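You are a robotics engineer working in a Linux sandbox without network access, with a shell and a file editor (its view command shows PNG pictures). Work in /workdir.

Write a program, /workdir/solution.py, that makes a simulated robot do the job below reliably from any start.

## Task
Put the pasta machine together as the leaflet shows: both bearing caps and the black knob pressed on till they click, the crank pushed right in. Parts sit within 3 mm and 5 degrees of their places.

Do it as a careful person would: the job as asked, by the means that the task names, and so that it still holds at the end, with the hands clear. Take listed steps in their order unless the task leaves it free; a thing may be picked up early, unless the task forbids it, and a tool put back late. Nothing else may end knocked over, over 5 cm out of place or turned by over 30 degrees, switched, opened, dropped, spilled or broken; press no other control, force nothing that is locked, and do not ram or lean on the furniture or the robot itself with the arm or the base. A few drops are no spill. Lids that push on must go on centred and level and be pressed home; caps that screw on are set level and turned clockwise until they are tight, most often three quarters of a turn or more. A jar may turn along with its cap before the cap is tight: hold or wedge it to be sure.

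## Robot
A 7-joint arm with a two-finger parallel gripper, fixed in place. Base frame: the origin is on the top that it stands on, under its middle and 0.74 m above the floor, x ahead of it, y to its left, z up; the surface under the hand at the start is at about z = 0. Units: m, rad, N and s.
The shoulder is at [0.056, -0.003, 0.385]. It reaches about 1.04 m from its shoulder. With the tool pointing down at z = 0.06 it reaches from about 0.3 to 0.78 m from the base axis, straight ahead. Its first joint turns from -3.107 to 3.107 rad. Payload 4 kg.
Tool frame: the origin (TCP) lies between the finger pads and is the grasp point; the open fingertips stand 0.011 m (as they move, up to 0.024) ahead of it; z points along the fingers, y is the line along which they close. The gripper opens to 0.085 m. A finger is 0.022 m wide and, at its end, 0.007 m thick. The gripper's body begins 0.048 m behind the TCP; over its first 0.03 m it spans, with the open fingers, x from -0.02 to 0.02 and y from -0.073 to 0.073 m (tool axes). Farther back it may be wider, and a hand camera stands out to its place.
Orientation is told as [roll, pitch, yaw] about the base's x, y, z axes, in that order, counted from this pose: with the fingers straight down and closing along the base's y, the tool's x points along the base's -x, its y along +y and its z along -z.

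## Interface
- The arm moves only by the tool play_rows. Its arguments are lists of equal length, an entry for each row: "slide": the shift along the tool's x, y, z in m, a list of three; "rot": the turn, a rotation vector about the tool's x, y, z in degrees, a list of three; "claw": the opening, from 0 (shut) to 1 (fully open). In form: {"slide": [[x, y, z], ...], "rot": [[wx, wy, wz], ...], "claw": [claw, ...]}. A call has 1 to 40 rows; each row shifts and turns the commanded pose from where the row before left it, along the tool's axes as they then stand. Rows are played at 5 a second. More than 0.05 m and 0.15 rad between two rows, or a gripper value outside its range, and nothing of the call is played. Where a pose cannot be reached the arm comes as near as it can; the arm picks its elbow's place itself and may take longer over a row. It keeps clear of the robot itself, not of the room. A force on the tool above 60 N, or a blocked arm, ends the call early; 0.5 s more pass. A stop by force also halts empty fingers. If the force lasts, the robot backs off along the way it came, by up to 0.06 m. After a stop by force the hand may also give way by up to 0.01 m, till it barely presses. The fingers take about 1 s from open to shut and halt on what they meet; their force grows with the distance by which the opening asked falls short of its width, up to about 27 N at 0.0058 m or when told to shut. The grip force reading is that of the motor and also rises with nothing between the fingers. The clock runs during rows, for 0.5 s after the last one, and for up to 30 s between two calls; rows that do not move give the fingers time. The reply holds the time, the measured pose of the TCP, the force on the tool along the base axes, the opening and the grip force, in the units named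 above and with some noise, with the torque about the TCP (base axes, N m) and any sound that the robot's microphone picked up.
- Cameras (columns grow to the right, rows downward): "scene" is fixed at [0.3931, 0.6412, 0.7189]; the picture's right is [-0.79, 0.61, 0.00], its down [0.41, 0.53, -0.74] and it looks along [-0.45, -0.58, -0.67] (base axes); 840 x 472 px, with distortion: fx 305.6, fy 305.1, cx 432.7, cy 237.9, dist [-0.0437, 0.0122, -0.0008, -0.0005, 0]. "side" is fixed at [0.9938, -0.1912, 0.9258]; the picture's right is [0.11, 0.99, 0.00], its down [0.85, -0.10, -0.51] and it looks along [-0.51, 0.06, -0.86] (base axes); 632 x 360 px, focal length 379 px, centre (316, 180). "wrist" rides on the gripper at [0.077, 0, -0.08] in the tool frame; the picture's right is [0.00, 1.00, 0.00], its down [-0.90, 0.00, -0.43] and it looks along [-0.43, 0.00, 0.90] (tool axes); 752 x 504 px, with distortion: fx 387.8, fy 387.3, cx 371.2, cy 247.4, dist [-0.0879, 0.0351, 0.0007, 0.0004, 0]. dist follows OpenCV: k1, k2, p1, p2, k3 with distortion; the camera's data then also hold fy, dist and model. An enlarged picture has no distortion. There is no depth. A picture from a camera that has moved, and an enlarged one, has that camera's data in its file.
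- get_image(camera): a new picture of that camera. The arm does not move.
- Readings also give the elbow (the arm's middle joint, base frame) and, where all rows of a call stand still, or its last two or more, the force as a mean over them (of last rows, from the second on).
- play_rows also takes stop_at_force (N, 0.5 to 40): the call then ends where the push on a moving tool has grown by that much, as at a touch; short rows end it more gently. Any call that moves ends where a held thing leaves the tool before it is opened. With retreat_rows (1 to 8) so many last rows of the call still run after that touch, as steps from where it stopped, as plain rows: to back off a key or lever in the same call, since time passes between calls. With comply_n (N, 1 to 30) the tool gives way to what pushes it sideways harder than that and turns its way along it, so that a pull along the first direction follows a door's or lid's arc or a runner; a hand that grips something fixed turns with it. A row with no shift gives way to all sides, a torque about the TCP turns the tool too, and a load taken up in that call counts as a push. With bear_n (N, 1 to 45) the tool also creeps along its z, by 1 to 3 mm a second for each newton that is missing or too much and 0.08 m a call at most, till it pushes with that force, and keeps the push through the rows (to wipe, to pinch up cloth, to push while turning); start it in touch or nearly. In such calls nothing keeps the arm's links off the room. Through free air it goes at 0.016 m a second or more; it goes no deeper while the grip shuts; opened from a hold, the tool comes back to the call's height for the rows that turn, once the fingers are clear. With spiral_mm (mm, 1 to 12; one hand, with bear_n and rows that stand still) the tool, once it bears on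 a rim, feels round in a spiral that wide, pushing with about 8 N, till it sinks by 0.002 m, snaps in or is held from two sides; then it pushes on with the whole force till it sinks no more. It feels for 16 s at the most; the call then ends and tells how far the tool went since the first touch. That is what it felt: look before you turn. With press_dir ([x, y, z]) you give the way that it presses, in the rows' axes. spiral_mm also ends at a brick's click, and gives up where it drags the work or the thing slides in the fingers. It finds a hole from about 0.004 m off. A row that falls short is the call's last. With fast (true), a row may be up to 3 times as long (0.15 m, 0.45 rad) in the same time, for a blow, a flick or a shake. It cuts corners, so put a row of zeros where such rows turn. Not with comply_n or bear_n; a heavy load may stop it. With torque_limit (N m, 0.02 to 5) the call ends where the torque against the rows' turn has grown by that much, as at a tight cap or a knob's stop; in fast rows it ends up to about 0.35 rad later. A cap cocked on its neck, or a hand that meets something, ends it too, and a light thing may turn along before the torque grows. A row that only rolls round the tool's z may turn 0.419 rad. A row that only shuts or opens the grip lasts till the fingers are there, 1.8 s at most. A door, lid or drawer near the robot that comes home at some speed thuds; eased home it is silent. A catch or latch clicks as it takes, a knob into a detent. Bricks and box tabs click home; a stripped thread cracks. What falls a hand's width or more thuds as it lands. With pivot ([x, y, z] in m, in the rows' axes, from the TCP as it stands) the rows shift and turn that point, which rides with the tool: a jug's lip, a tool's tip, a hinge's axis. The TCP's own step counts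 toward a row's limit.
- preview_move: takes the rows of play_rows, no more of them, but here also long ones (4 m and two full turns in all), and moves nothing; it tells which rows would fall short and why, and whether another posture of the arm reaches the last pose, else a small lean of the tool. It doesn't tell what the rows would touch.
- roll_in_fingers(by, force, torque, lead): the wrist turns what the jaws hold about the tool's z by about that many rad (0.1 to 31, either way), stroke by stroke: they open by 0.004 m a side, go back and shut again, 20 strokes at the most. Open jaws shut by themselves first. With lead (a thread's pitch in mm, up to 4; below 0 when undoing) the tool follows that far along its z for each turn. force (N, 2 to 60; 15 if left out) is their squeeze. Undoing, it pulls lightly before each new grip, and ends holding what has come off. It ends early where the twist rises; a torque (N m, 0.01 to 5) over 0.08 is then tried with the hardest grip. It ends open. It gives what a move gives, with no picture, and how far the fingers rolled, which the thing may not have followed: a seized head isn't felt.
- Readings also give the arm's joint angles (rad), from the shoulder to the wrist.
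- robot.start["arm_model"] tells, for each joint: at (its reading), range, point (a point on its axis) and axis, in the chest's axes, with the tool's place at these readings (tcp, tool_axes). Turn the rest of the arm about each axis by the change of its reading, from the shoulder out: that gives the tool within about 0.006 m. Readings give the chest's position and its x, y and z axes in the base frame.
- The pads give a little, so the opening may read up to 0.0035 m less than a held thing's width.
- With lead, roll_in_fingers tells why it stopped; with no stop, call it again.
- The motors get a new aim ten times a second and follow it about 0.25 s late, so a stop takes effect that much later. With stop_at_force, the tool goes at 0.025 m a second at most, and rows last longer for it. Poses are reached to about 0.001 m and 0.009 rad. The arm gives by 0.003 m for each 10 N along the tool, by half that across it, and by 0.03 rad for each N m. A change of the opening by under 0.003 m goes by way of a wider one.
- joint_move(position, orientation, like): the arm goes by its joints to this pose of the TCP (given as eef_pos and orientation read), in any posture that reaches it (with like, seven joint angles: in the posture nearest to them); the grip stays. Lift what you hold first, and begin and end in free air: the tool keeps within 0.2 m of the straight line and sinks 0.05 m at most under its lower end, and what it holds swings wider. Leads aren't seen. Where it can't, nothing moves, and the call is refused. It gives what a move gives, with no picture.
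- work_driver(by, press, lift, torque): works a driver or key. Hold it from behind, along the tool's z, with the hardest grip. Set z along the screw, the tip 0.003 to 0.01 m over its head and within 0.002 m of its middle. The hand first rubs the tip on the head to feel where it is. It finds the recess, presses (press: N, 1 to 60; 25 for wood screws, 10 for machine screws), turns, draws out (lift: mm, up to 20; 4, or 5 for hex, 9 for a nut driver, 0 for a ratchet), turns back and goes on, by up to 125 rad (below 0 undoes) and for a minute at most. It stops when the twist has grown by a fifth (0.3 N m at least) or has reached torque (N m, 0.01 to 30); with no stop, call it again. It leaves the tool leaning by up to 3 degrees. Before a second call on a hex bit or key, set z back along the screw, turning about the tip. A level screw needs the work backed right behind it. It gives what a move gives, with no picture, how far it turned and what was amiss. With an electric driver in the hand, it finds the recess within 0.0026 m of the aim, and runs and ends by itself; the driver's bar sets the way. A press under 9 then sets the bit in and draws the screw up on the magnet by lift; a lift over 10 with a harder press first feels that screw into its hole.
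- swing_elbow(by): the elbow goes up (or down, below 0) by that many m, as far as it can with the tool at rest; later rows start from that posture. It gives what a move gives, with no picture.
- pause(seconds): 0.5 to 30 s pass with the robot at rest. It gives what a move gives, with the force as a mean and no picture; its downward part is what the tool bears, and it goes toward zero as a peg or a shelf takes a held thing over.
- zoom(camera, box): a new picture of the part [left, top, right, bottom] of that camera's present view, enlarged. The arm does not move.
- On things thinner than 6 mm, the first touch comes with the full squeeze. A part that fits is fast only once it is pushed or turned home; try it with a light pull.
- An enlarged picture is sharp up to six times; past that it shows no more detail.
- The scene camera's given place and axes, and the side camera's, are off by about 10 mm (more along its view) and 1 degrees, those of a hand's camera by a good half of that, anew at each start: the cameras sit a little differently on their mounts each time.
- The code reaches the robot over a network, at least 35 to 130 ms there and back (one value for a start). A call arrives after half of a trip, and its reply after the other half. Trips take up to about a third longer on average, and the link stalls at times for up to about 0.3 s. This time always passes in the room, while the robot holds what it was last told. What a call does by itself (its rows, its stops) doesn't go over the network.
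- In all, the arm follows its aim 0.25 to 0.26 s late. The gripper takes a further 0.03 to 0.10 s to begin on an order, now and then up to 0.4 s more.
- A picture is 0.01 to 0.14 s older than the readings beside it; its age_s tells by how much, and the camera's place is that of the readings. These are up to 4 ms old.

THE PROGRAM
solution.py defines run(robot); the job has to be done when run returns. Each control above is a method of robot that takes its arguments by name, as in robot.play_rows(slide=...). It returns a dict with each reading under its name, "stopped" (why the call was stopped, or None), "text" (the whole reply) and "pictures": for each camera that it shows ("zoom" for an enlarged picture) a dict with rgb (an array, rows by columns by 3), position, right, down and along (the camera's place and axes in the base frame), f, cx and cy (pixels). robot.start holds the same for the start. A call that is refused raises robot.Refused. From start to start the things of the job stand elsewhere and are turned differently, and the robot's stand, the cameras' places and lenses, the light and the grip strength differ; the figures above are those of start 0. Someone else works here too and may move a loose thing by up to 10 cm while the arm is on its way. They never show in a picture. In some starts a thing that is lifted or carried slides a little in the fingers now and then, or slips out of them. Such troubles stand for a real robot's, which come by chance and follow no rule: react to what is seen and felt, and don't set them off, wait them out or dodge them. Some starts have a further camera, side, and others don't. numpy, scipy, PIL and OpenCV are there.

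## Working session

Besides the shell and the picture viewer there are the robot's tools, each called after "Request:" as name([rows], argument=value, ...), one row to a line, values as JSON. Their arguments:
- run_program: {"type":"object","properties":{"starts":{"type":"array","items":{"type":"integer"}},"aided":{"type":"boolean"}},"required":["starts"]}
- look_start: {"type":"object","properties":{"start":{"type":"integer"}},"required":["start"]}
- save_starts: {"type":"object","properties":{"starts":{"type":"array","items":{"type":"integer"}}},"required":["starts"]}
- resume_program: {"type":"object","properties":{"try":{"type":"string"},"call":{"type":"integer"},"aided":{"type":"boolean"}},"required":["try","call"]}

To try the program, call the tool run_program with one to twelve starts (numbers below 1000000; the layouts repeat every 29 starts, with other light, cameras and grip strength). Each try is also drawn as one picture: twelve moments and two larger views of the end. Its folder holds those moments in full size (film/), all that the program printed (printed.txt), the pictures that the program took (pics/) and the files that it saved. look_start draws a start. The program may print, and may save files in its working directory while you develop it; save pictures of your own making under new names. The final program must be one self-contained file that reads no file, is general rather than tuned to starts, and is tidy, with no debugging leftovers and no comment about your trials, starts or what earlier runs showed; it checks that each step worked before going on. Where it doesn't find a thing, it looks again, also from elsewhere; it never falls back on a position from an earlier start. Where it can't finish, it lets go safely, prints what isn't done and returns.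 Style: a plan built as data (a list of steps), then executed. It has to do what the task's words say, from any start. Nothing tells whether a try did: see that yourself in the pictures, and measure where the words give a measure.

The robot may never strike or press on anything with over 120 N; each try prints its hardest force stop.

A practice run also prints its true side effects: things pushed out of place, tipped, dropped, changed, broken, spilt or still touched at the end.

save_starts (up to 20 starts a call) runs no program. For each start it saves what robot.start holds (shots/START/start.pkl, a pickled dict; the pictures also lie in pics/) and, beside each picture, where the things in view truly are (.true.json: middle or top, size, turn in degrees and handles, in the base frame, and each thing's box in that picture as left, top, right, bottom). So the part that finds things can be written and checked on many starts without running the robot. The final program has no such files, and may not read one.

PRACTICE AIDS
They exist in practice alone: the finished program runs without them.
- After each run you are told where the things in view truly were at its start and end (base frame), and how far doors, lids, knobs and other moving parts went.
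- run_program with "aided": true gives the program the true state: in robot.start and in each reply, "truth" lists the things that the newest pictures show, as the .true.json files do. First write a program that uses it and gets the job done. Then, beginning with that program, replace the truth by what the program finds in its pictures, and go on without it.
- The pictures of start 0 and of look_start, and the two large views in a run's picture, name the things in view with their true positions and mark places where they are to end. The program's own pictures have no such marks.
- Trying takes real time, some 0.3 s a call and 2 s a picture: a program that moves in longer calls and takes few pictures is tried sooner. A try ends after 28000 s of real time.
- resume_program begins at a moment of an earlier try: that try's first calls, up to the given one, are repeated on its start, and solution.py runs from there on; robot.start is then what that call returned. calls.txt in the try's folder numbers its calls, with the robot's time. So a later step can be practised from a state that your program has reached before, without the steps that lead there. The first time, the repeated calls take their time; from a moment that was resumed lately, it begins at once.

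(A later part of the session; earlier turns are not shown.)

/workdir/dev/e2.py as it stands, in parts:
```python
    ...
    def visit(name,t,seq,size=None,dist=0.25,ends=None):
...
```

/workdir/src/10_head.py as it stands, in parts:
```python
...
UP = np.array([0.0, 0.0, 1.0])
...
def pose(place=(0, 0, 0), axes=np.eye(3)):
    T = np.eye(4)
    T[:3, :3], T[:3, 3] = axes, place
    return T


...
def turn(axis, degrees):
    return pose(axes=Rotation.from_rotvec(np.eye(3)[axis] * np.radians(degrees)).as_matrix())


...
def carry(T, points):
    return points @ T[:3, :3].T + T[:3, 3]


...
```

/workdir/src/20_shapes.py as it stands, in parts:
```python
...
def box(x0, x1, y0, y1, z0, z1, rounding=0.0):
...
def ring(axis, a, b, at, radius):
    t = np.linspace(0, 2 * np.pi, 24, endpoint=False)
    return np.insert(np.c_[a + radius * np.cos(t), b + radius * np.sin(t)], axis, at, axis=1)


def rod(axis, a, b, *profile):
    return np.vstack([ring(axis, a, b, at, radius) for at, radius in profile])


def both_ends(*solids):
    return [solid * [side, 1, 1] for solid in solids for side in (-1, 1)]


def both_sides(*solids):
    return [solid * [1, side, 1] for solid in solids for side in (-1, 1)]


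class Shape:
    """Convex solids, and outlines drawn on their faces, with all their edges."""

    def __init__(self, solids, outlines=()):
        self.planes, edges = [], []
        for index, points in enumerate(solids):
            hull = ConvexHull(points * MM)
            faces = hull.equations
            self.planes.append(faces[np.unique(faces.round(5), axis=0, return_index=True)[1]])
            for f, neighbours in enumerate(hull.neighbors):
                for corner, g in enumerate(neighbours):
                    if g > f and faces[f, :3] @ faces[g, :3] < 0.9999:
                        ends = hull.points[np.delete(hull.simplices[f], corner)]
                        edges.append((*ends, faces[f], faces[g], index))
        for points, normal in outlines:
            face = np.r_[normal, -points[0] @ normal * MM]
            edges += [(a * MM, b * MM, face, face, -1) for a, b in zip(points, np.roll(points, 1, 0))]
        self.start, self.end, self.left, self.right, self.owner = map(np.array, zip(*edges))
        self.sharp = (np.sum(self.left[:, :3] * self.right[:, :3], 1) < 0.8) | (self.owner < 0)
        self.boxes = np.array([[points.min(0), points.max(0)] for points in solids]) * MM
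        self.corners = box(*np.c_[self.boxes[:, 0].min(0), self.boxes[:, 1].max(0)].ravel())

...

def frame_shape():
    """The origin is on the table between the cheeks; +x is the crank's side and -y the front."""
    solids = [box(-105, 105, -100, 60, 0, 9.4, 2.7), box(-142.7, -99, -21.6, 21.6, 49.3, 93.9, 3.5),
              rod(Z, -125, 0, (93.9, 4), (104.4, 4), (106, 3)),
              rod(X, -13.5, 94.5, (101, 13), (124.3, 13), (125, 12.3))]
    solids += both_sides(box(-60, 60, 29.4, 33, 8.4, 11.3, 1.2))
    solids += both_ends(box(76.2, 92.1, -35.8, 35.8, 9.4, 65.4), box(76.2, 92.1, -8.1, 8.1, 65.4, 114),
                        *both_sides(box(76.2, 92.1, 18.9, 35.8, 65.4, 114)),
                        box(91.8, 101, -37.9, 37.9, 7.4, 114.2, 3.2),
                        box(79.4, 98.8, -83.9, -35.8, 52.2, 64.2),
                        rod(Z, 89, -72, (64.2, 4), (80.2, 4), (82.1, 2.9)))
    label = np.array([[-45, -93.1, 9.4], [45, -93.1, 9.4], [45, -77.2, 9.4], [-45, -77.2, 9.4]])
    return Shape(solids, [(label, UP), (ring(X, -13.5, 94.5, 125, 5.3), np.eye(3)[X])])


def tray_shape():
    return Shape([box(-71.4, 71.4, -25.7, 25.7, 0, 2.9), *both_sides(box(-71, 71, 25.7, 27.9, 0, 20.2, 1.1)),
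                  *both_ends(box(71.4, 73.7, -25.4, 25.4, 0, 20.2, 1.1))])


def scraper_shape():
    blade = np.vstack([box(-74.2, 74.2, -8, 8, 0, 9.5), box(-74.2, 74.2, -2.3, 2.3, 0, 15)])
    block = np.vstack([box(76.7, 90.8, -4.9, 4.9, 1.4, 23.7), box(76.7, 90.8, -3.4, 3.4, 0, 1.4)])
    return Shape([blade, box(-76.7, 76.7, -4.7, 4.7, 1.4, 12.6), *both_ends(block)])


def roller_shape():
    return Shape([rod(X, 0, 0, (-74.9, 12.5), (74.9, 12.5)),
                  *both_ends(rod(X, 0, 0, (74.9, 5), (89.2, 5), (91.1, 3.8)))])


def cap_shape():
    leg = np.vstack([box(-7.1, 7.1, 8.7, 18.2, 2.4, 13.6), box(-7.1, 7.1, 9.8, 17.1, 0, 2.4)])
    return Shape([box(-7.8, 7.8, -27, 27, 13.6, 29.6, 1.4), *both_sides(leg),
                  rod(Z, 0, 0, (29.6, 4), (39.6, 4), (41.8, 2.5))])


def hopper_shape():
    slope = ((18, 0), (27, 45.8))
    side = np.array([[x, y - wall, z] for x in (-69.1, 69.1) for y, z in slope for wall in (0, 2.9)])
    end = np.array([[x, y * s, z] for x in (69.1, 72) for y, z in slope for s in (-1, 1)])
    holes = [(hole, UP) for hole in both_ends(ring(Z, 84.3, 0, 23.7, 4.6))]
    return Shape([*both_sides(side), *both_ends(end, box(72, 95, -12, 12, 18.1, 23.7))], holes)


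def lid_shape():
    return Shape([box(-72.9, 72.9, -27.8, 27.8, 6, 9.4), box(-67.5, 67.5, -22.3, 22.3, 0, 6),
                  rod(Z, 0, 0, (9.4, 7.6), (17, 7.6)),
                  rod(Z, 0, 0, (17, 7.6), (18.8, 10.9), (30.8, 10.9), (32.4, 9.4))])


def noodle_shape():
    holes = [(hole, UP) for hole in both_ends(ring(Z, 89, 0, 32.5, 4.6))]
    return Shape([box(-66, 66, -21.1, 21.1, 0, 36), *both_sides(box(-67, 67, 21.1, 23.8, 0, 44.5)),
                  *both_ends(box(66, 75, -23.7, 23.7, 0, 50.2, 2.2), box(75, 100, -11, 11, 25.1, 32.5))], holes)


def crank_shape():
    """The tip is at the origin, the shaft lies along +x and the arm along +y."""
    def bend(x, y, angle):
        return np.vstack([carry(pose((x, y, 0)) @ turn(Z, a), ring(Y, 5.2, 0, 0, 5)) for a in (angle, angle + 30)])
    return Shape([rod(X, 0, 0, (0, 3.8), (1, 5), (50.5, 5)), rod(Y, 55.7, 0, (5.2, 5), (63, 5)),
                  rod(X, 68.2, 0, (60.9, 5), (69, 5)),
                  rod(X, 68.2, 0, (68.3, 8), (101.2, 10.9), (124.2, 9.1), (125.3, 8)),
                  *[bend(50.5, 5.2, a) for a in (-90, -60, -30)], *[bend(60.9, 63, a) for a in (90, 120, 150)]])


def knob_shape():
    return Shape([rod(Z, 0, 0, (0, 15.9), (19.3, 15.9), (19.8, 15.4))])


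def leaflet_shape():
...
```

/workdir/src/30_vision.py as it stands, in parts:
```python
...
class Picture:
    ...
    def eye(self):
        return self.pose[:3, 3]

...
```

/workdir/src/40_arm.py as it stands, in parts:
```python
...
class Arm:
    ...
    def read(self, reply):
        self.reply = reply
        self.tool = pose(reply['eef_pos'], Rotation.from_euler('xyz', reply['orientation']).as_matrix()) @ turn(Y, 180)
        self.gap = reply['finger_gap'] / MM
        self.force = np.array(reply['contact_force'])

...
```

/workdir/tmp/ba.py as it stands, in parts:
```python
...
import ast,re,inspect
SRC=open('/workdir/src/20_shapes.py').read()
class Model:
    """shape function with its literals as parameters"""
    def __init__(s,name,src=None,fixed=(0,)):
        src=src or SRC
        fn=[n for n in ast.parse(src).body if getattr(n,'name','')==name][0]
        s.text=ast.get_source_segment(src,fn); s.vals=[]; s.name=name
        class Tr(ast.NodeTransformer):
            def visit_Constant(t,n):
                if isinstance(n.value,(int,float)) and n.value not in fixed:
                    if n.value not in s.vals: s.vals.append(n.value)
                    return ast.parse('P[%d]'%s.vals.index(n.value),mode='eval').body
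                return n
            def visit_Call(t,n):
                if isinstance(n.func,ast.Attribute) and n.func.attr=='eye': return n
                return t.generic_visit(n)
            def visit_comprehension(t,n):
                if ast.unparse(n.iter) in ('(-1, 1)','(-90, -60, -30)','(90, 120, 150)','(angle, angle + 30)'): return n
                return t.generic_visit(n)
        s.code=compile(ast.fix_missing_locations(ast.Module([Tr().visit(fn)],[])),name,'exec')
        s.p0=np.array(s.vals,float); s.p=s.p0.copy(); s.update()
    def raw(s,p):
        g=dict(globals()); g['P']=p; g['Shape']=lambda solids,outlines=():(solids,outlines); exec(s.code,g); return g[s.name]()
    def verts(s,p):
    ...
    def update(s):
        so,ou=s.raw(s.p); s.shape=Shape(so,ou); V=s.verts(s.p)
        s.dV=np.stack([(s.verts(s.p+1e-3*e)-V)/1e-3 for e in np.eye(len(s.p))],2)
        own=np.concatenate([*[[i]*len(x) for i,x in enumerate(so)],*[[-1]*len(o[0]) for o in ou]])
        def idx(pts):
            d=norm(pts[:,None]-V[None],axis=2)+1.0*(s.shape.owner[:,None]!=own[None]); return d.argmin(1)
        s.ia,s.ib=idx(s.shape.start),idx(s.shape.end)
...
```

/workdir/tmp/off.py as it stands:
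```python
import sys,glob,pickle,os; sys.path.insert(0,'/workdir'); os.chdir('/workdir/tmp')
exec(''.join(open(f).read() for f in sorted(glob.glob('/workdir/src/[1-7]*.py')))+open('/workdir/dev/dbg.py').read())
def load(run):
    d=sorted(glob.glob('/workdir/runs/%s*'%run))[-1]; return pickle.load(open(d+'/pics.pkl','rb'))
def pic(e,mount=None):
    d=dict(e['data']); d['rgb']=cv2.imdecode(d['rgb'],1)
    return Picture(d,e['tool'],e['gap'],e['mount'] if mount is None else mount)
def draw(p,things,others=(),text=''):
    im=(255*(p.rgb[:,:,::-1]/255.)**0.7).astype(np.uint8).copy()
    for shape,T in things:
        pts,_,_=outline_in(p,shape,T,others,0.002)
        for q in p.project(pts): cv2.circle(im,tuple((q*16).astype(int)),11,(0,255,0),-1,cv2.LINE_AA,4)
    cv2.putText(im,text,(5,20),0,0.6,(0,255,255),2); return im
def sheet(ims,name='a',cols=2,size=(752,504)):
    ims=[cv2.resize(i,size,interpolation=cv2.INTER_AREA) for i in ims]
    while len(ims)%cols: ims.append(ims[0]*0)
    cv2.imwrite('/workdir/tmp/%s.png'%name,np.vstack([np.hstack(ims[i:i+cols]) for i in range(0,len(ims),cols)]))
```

View /workdir/tmp/tray_shape.png

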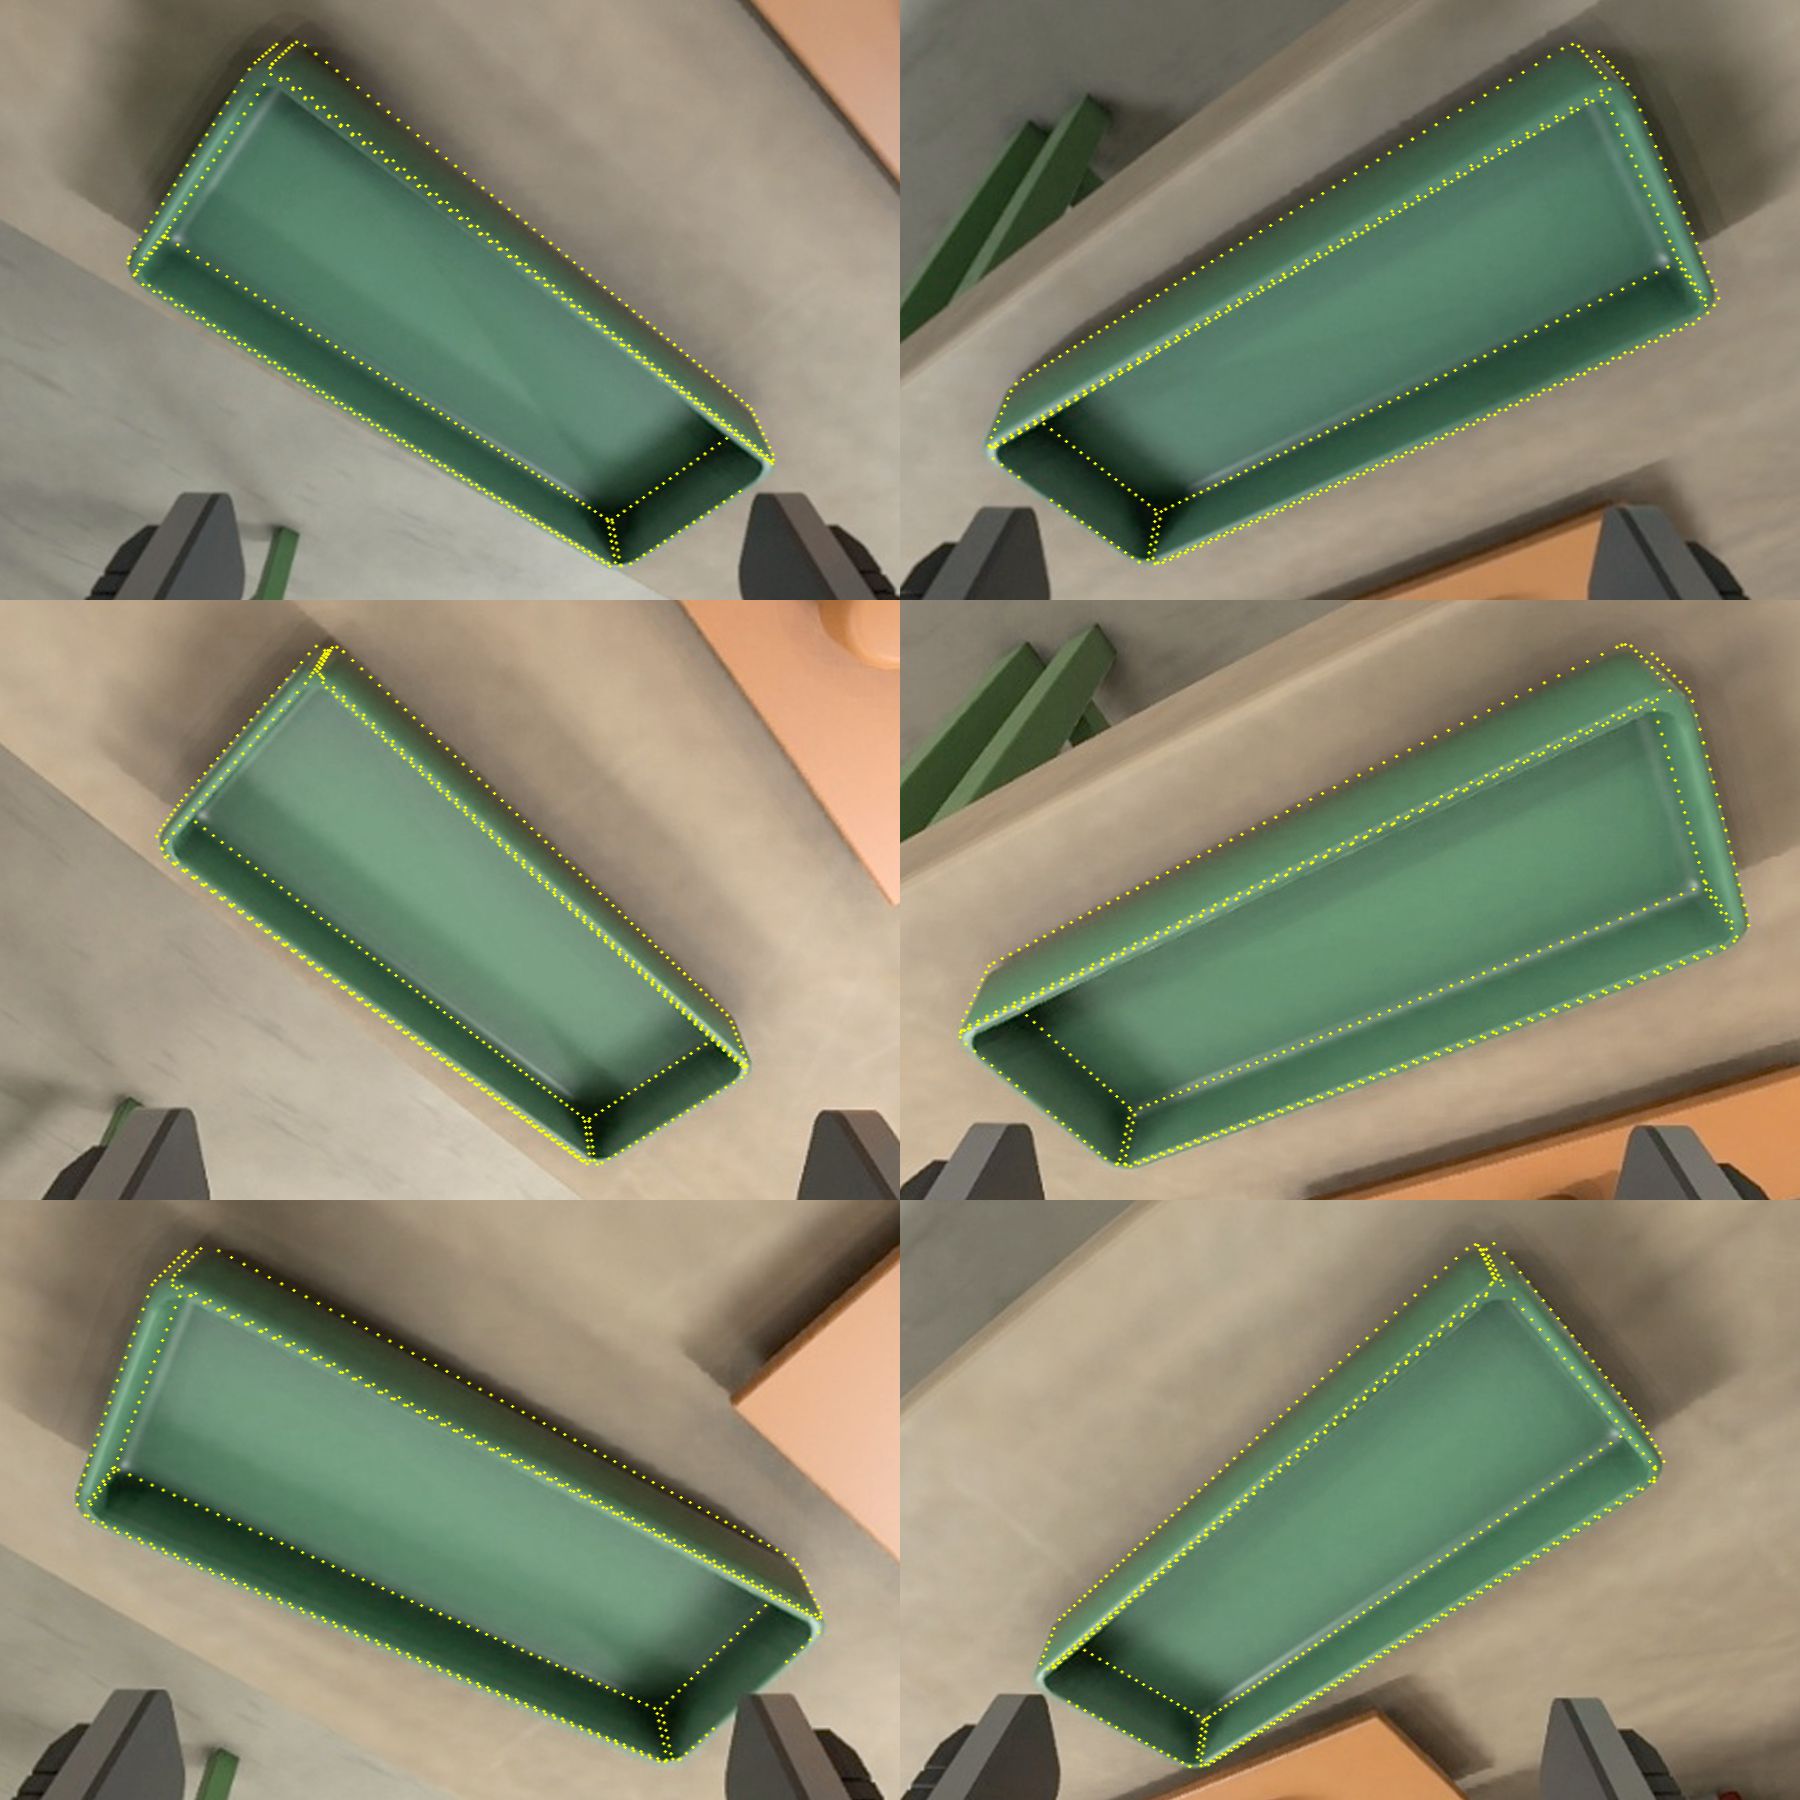

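View /workdir/tmp/crank_shape.png

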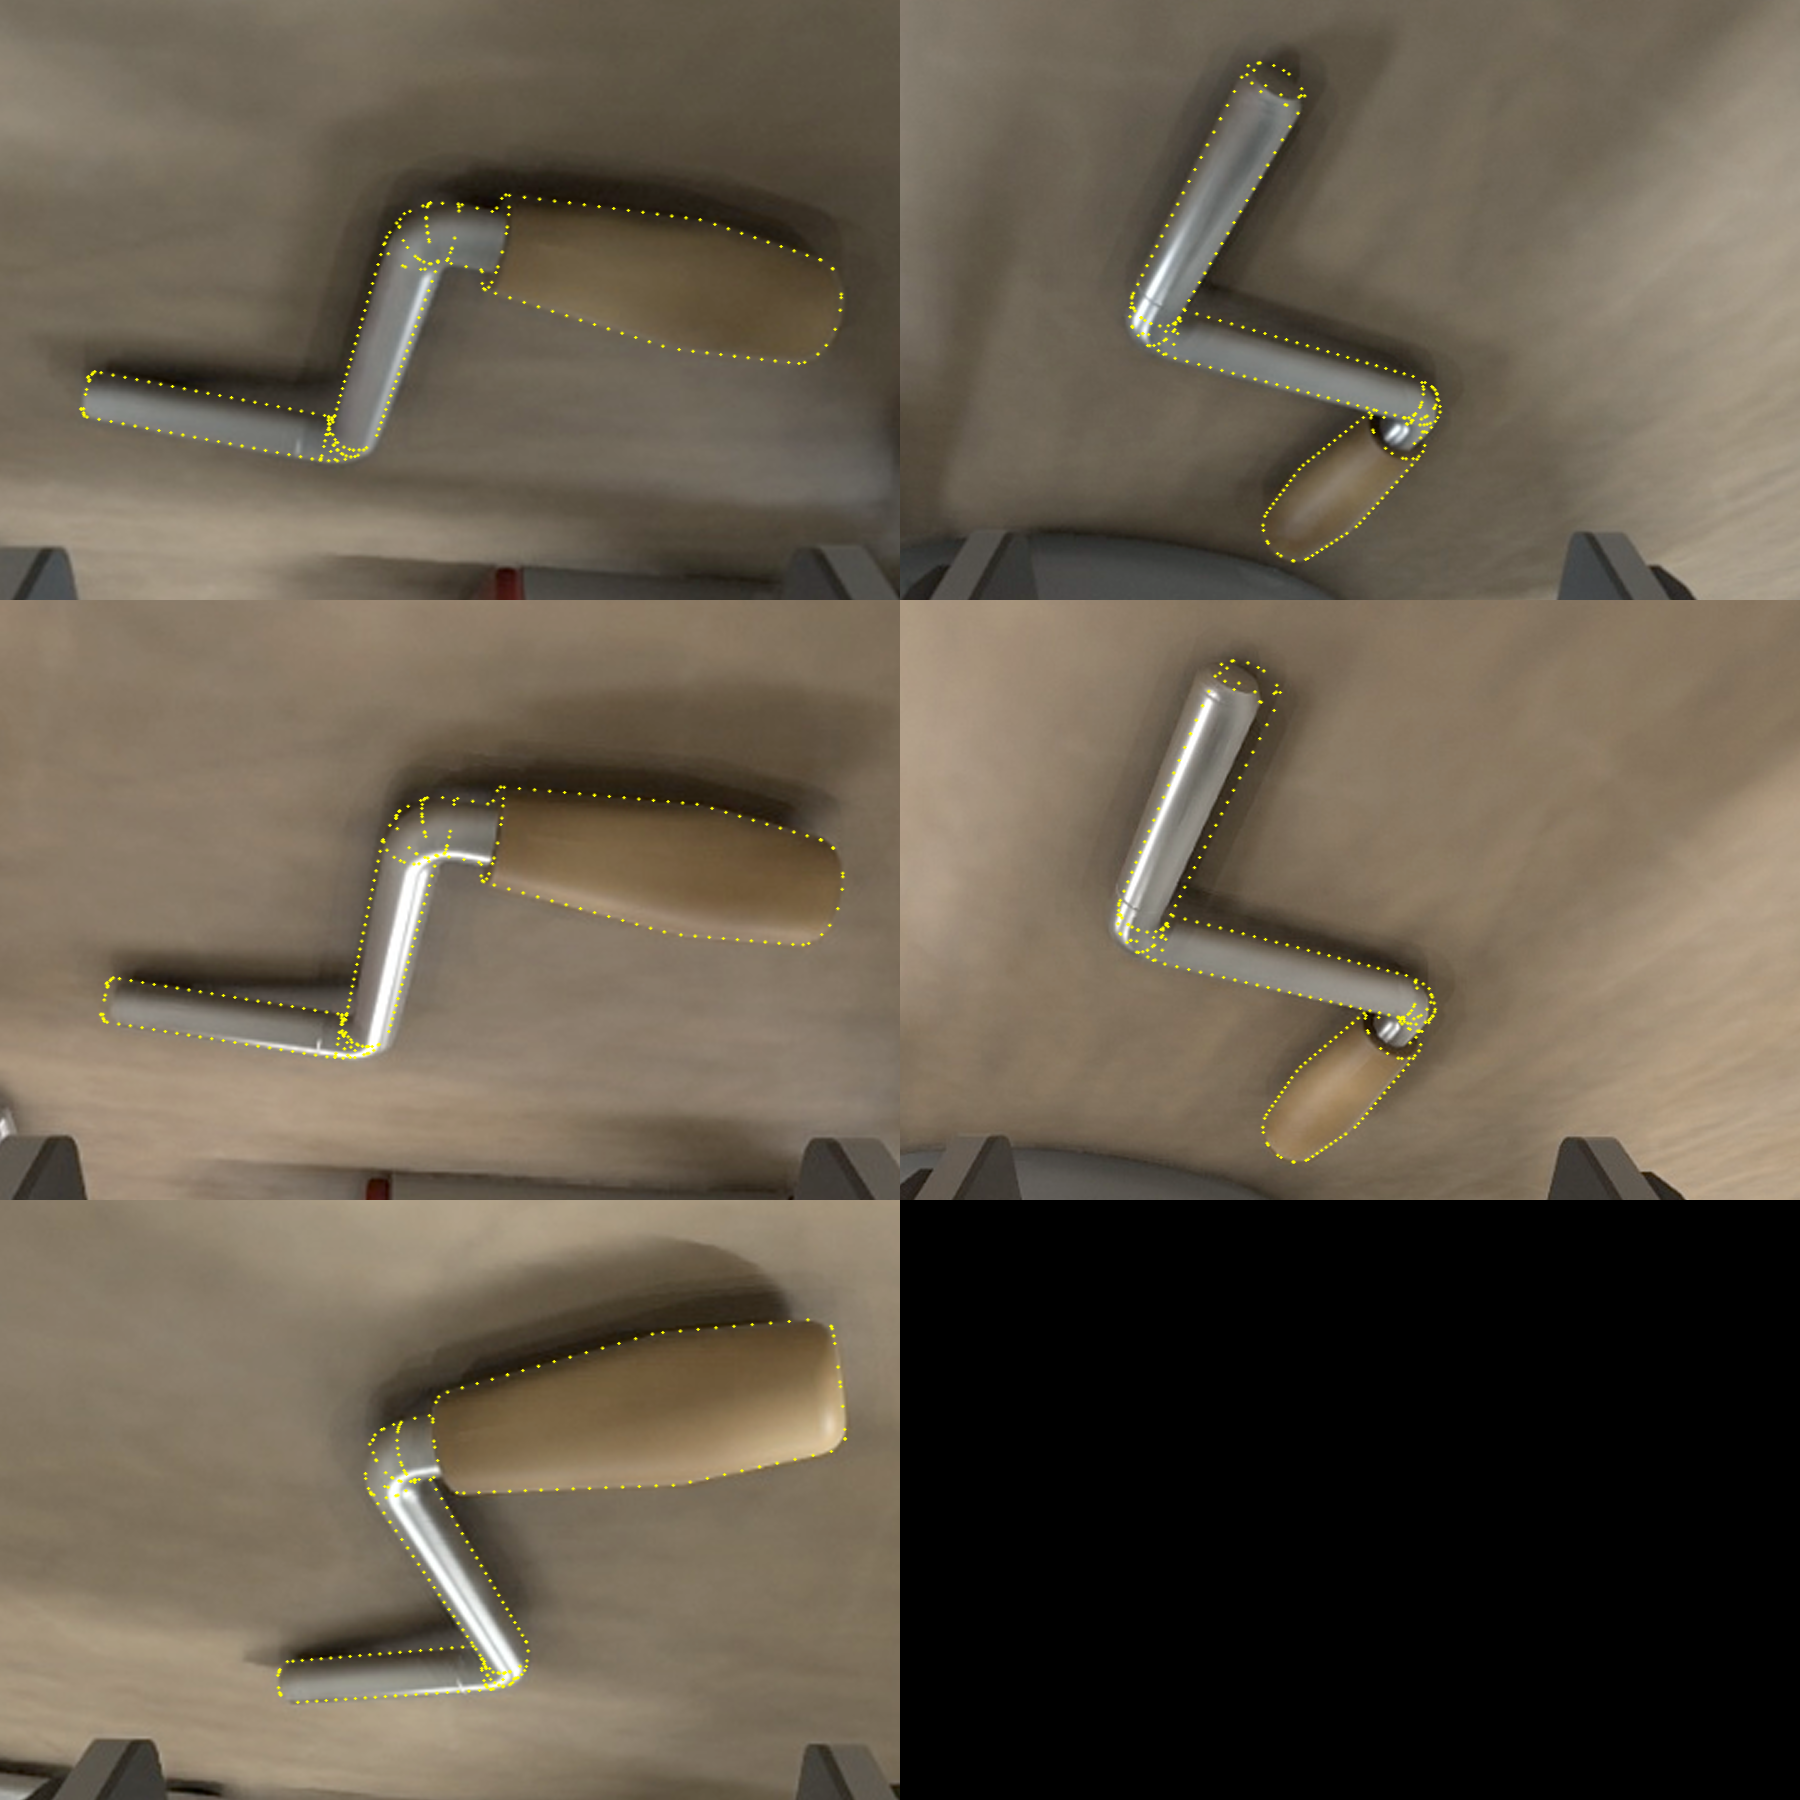

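```bash
cd /workdir; python3 - <<'E'
import re,ast
s=open('src/20_shapes.py').read()
def put(name,new):
    global s
    fn=[n for n in ast.parse(s).body if getattr(n,'name','')==name][0]
    s=s.replace(ast.get_source_segment(s,fn),new.strip('\n'))
put('frame_shape','''
def frame_shape():
    """The origin is on the table between the cheeks; +x is the crank's side and -y the front."""
    solids = [box(-104.8, 104.8, -99.6, 59.6, 0, 10.1, 2.1), box(-142.7, -100.4, -21.8, 21.8, 50, 94.6, 4),
              rod(Z, -125, 0, (94.6, 3.9), (105, 3.9), (106.6, 3.1)),
              rod(X, -13.5, 95, (100.9, 13), (124.3, 13), (125, 11.8))]
    solids += both_sides(box(-59.6, 59.6, 29.1, 32.9, 9, 11.8, 1.3))
    solids += both_ends(box(76.3, 92, -35.8, 35.8, 10.1, 65.9), box(76.3, 92, -8.1, 8.1, 65.9, 114.7),
                        *both_sides(box(76.3, 92, 18.9, 35.8, 65.9, 114.7)),
                        box(91.9, 100.9, -37.6, 37.6, 9.9, 114.7, 2.7),
                        box(79.5, 98.8, -83.8, -35.8, 52.9, 65),
                        rod(Z, 89, -72, (65, 3.9), (80.7, 3.9), (82.9, 2.8)))
    label = np.array([[-44.9, -93, 10.1], [44.9, -93, 10.1], [44.9, -77.2, 10.1], [-44.9, -77.2, 10.1]])
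    return Shape(solids, [(label, UP), (ring(X, -13.5, 95, 125, 5.2), np.eye(3)[X])])
''')
put('tray_shape','''
def tray_shape():
    def level(z, radius):
        corner = ring(Z, 0, 0, z, radius)[:7] + [69.2, 23.3, 0]
        return np.vstack([corner, corner[::-1] * [-1, 1, 1], corner * [-1, -1, 1], corner[::-1] * [1, -1, 1]])
    body = np.vstack([level(0, 1.2), level(1.3, 3.4), level(4, 4.5), level(18.8, 4.5), level(20, 3.9)])
    return Shape([body], [(level(20, 2.2), UP)])
''')
put('scraper_shape','''
def scraper_shape():
    blade = np.vstack([box(-74, 74, -8, 8, 0, 10), box(-74, 74, -2.4, 2.4, 0, 16.4)])
    block = np.vstack([box(76.6, 90.8, -4.8, 4.8, 1.5, 23.9), box(76.6, 90.8, -3.4, 3.4, 0, 1.5)])
    return Shape([blade, box(-76.6, 76.6, -4.5, 4.5, 1.5, 13.8), *both_ends(block)])
''')
put('roller_shape','''
def roller_shape():
    return Shape([rod(X, 0, 0, (-74.6, 12.5), (74.6, 12.5)),
                  *both_ends(rod(X, 0, 0, (74.6, 4.9), (88.9, 4.9), (90.8, 3.9)))])
''')
put('cap_shape','''
def cap_shape():
    leg = np.vstack([box(-7, 7, 8.8, 18.2, 2.9, 13.9), box(-7, 7, 10, 16.9, 0, 2.9)])
    return Shape([box(-7.6, 7.6, -26.8, 26.8, 13.9, 29.9, 1.3), *both_sides(leg),
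                  rod(Z, 0, 0, (29.9, 3.8), (39.8, 3.8), (41.9, 2.6))])
''')
put('hopper_shape','''
def hopper_shape():
    slope = ((17.9, 0), (26.9, 45.9))
    side = np.array([[x, y - wall, z] for x in (-69.1, 69.1) for y, z in slope for wall in (0, 2.7)])
    end = np.array([[x, y * s, z] for x in (69.1, 71.9) for y, z in slope for s in (-1, 1)])
    holes = [(hole, UP) for hole in both_ends(ring(Z, 84.1, 0, 23.7, 4.5))]
    return Shape([*both_sides(side), *both_ends(end, box(71.9, 95, -12, 12, 18.2, 23.7))], holes)
''')
put('lid_shape','''
def lid_shape():
    return Shape([box(-72.8, 72.8, -27.7, 27.7, 7.2, 10.4), box(-67.5, 67.5, -20.6, 20.6, 0, 7.2),
                  rod(Z, 0, 0, (10.4, 7.7), (17.2, 7.7)),
                  rod(Z, 0, 0, (17.2, 7.7), (19.6, 10.9), (30.6, 10.9), (32, 10.2))])
''')
put('noodle_shape','''
def noodle_shape():
    holes = [(hole, UP) for hole in both_ends(ring(Z, 88.9, 0, 32.5, 4.6))]
    return Shape([box(-66.5, 66.5, -21.3, 21.3, 0, 35.8), *both_sides(box(-67, 67, 21.3, 24, 0, 44.5)),
                  *both_ends(box(66.5, 74.8, -23.7, 23.7, 0, 50.6, 2.8), box(74.8, 99.8, -10.9, 10.9, 25, 32.5))], holes)
''')
put('crank_shape','''
def crank_shape():
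    """The tip is at the origin, the shaft lies along +x and the arm along +y."""
    def bend(x, y, start):
        angles = np.linspace(start, start + 90, 5)
        return np.vstack([carry(pose((x, y, 0)) @ turn(Z, angle), ring(Y, 5.2, 0, 0, 4.9)) for angle in angles])
    return Shape([rod(X, 0, 0, (0, 3.9), (0.9, 4.9), (54, 4.9)), rod(Y, 55.8, 0, (2, 4.9), (66, 4.9)),
                  rod(X, 67.9, 0, (58, 4.9), (69, 4.9)), bend(50.6, 5.2, -90), bend(61, 62.7, 90),
                  rod(X, 67.9, 0, (68.4, 7.8), (101.6, 11), (124.2, 9.1), (125.6, 7.8))], creased=False)
''')
put('knob_shape','''
def knob_shape():
    return Shape([rod(Z, 0, 0, (0, 16), (18.4, 16), (19.6, 15.3))])
''')
s=s.replace("def __init__(self, solids, outlines=()):","def __init__(self, solids, outlines=(), creased=True):")
s=s.replace("self.sharp = (np.sum(self.left[:, :3] * self.right[:, :3], 1) < 0.8) | (self.owner < 0)","self.sharp = creased & (np.sum(self.left[:, :3] * self.right[:, :3], 1) < 0.8) | (self.owner < 0)")
open('src/20_shapes.py','w').write(s)
b=open('tmp/ba.py').read()
b=b.replace("g['Shape']=lambda solids,outlines=():(solids,outlines)","g['Shape']=lambda solids,outlines=(),creased=True:(solids,outlines)").replace("s.shape=Shape(so,ou)","s.shape=Shape(so,ou,s.name!='crank_shape')")
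b=b.replace("if isinstance(n.func,ast.Attribute) and n.func.attr=='eye': return n","if isinstance(n.func,ast.Attribute) and n.func.attr in ('eye','linspace'): return n\n                return t.generic_visit(n)\n            def visit_Subscript(t,n):\n                if isinstance(n.slice,ast.Slice): n.value=t.visit(n.value); return n")
b=b.replace("fixed=(0,)","fixed=(0,1,90)")
open('tmp/ba.py','w').write(b)
E
cd tmp; (OMP_NUM_THREADS=1 python3 b2.py tray > l1.txt 2>&1 &  OMP_NUM_THREADS=1 python3 b2.py crank > l2.txt 2>&1; wait); grep -v '^[0-3] \[' l1.txt l2.txt -h; python3 -c "
import cv2,numpy as np
a=cv2.imread('tray_shape.png')[:1200];b=cv2.imread('crank_shape.png')[:1200]
cv2.imwrite('a.png',cv2.resize(np.vstack([a[600:],b[600:]]),None,fx=.8,fy=.8,interpolation=cv2.INTER_AREA))"
```

```text
== crumb tray [6, 6, 6]
4 [0.61 0.8 ] 0.5997120230381568
69.2>68.28(0.14)  23.3>22.57(0.14)  1.2>1.20(0.70)  1.3>0.89(0.48)  3.4>3.85(0.50)  4>2.46(0.12)  4.5>5.33(0.16)  18.8>18.67(0.17)  20>19.81(0.07)  3.9>4.74(0.15)  2.2>2.86(0.15)
<[405.83 115.22  -0.34] [ -0.02  -0.01 133.37]> [[-2.26 -0.21 -1.58] [ 0.49  0.73 -0.19]] [0 0 0]
<[358.42 157.55  -0.13] [  0.01   0.05 138.07]> [[-2.99  0.43  2.99] [ 0.22  0.03 -0.18]] [0 0 0]
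<[210.7  336.47  -0.22] [   0.03   -0.01 -169.54]> [[  4.52  -0.2  -12.05] [ 0.33 -0.44 -0.33]] [0 0 0]
def tray_shape():
    def level(z, radius):
        corner = ring(Z, 0, 0, z, radius)[:7] + [68.3, 22.6, 0]
        return np.vstack([corner, corner[::-1] * [-1, 1, 1], corner * [-1, -1, 1], corner[::-1] * [1, -1, 1]])
    body = np.vstack([level(0, 1.2), level(0.9, 3.8), level(2.5, 5.3), level(18.7, 5.3), level(19.8, 4.7)])
    return Shape([body], [(level(19.8, 2.9), UP)])
== crank [3, 3, 2]
4 [0.62 0.74] 0.6299559471365639
5.2>4.98(0.28)  4.9>4.70(0.04)  3.9>3.86(0.40)  0.9>1.03(0.50)  54>53.69(0.37)  55.8>55.86(0.21)  2>2.04(0.34)  66>66.07(0.34)  67.9>67.53(0.16)  58>58.64(0.43)  69>69.00(0.70)  50.6>50.59(0.35)  61>61.29(0.32)  62.7>62.35(0.31)  68.4>68.35(0.31)  7.8>7.88(0.12)  101.6>101.93(0.60)  11>11.03(0.10)  124.2>123.61(0.45)  9.1>9.12(0.16)  125.6>125.44(0.28)
<[ 225.88 -184.86    5.01] [ -2.39  -4.74 129.02]> [[-2.26 -0.21 -1.58] [ 0.49  0.73 -0.19]] [0 0 0]
<[ 253.22 -172.7     5.69] [ -2.86  -4.77 138.29]> [[-2.99  0.43  2.99] [ 0.22  0.03 -0.18]] [0 0 0]
<[319.92  38.86   5.15] [  -2.24   -4.8  -147.56]> [[  4.52  -0.2  -12.05] [ 0.33 -0.44 -0.33]] [0 0 0]
def crank_shape():
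    """The tip is at the origin, the shaft lies along +x and the arm along +y."""
    def bend(x, y, start):
        angles = np.linspace(start, start + 90, 5)
        return np.vstack([carry(pose((x, y, 0)) @ turn(Z, angle), ring(Y, 5, 0, 0, 4.7)) for angle in angles])
    return Shape([rod(X, 0, 0, (0, 3.9), (1, 4.7), (53.7, 4.7)), rod(Y, 55.9, 0, (2, 4.7), (66.1, 4.7)),
                  rod(X, 67.5, 0, (58.6, 4.7), (69, 4.7)), bend(50.6, 5, -90), bend(61.3, 62.4, 90),
                  rod(X, 67.5, 0, (68.3, 7.9), (101.9, 11), (123.6, 9.1), (125.4, 7.9))], creased=False)
```

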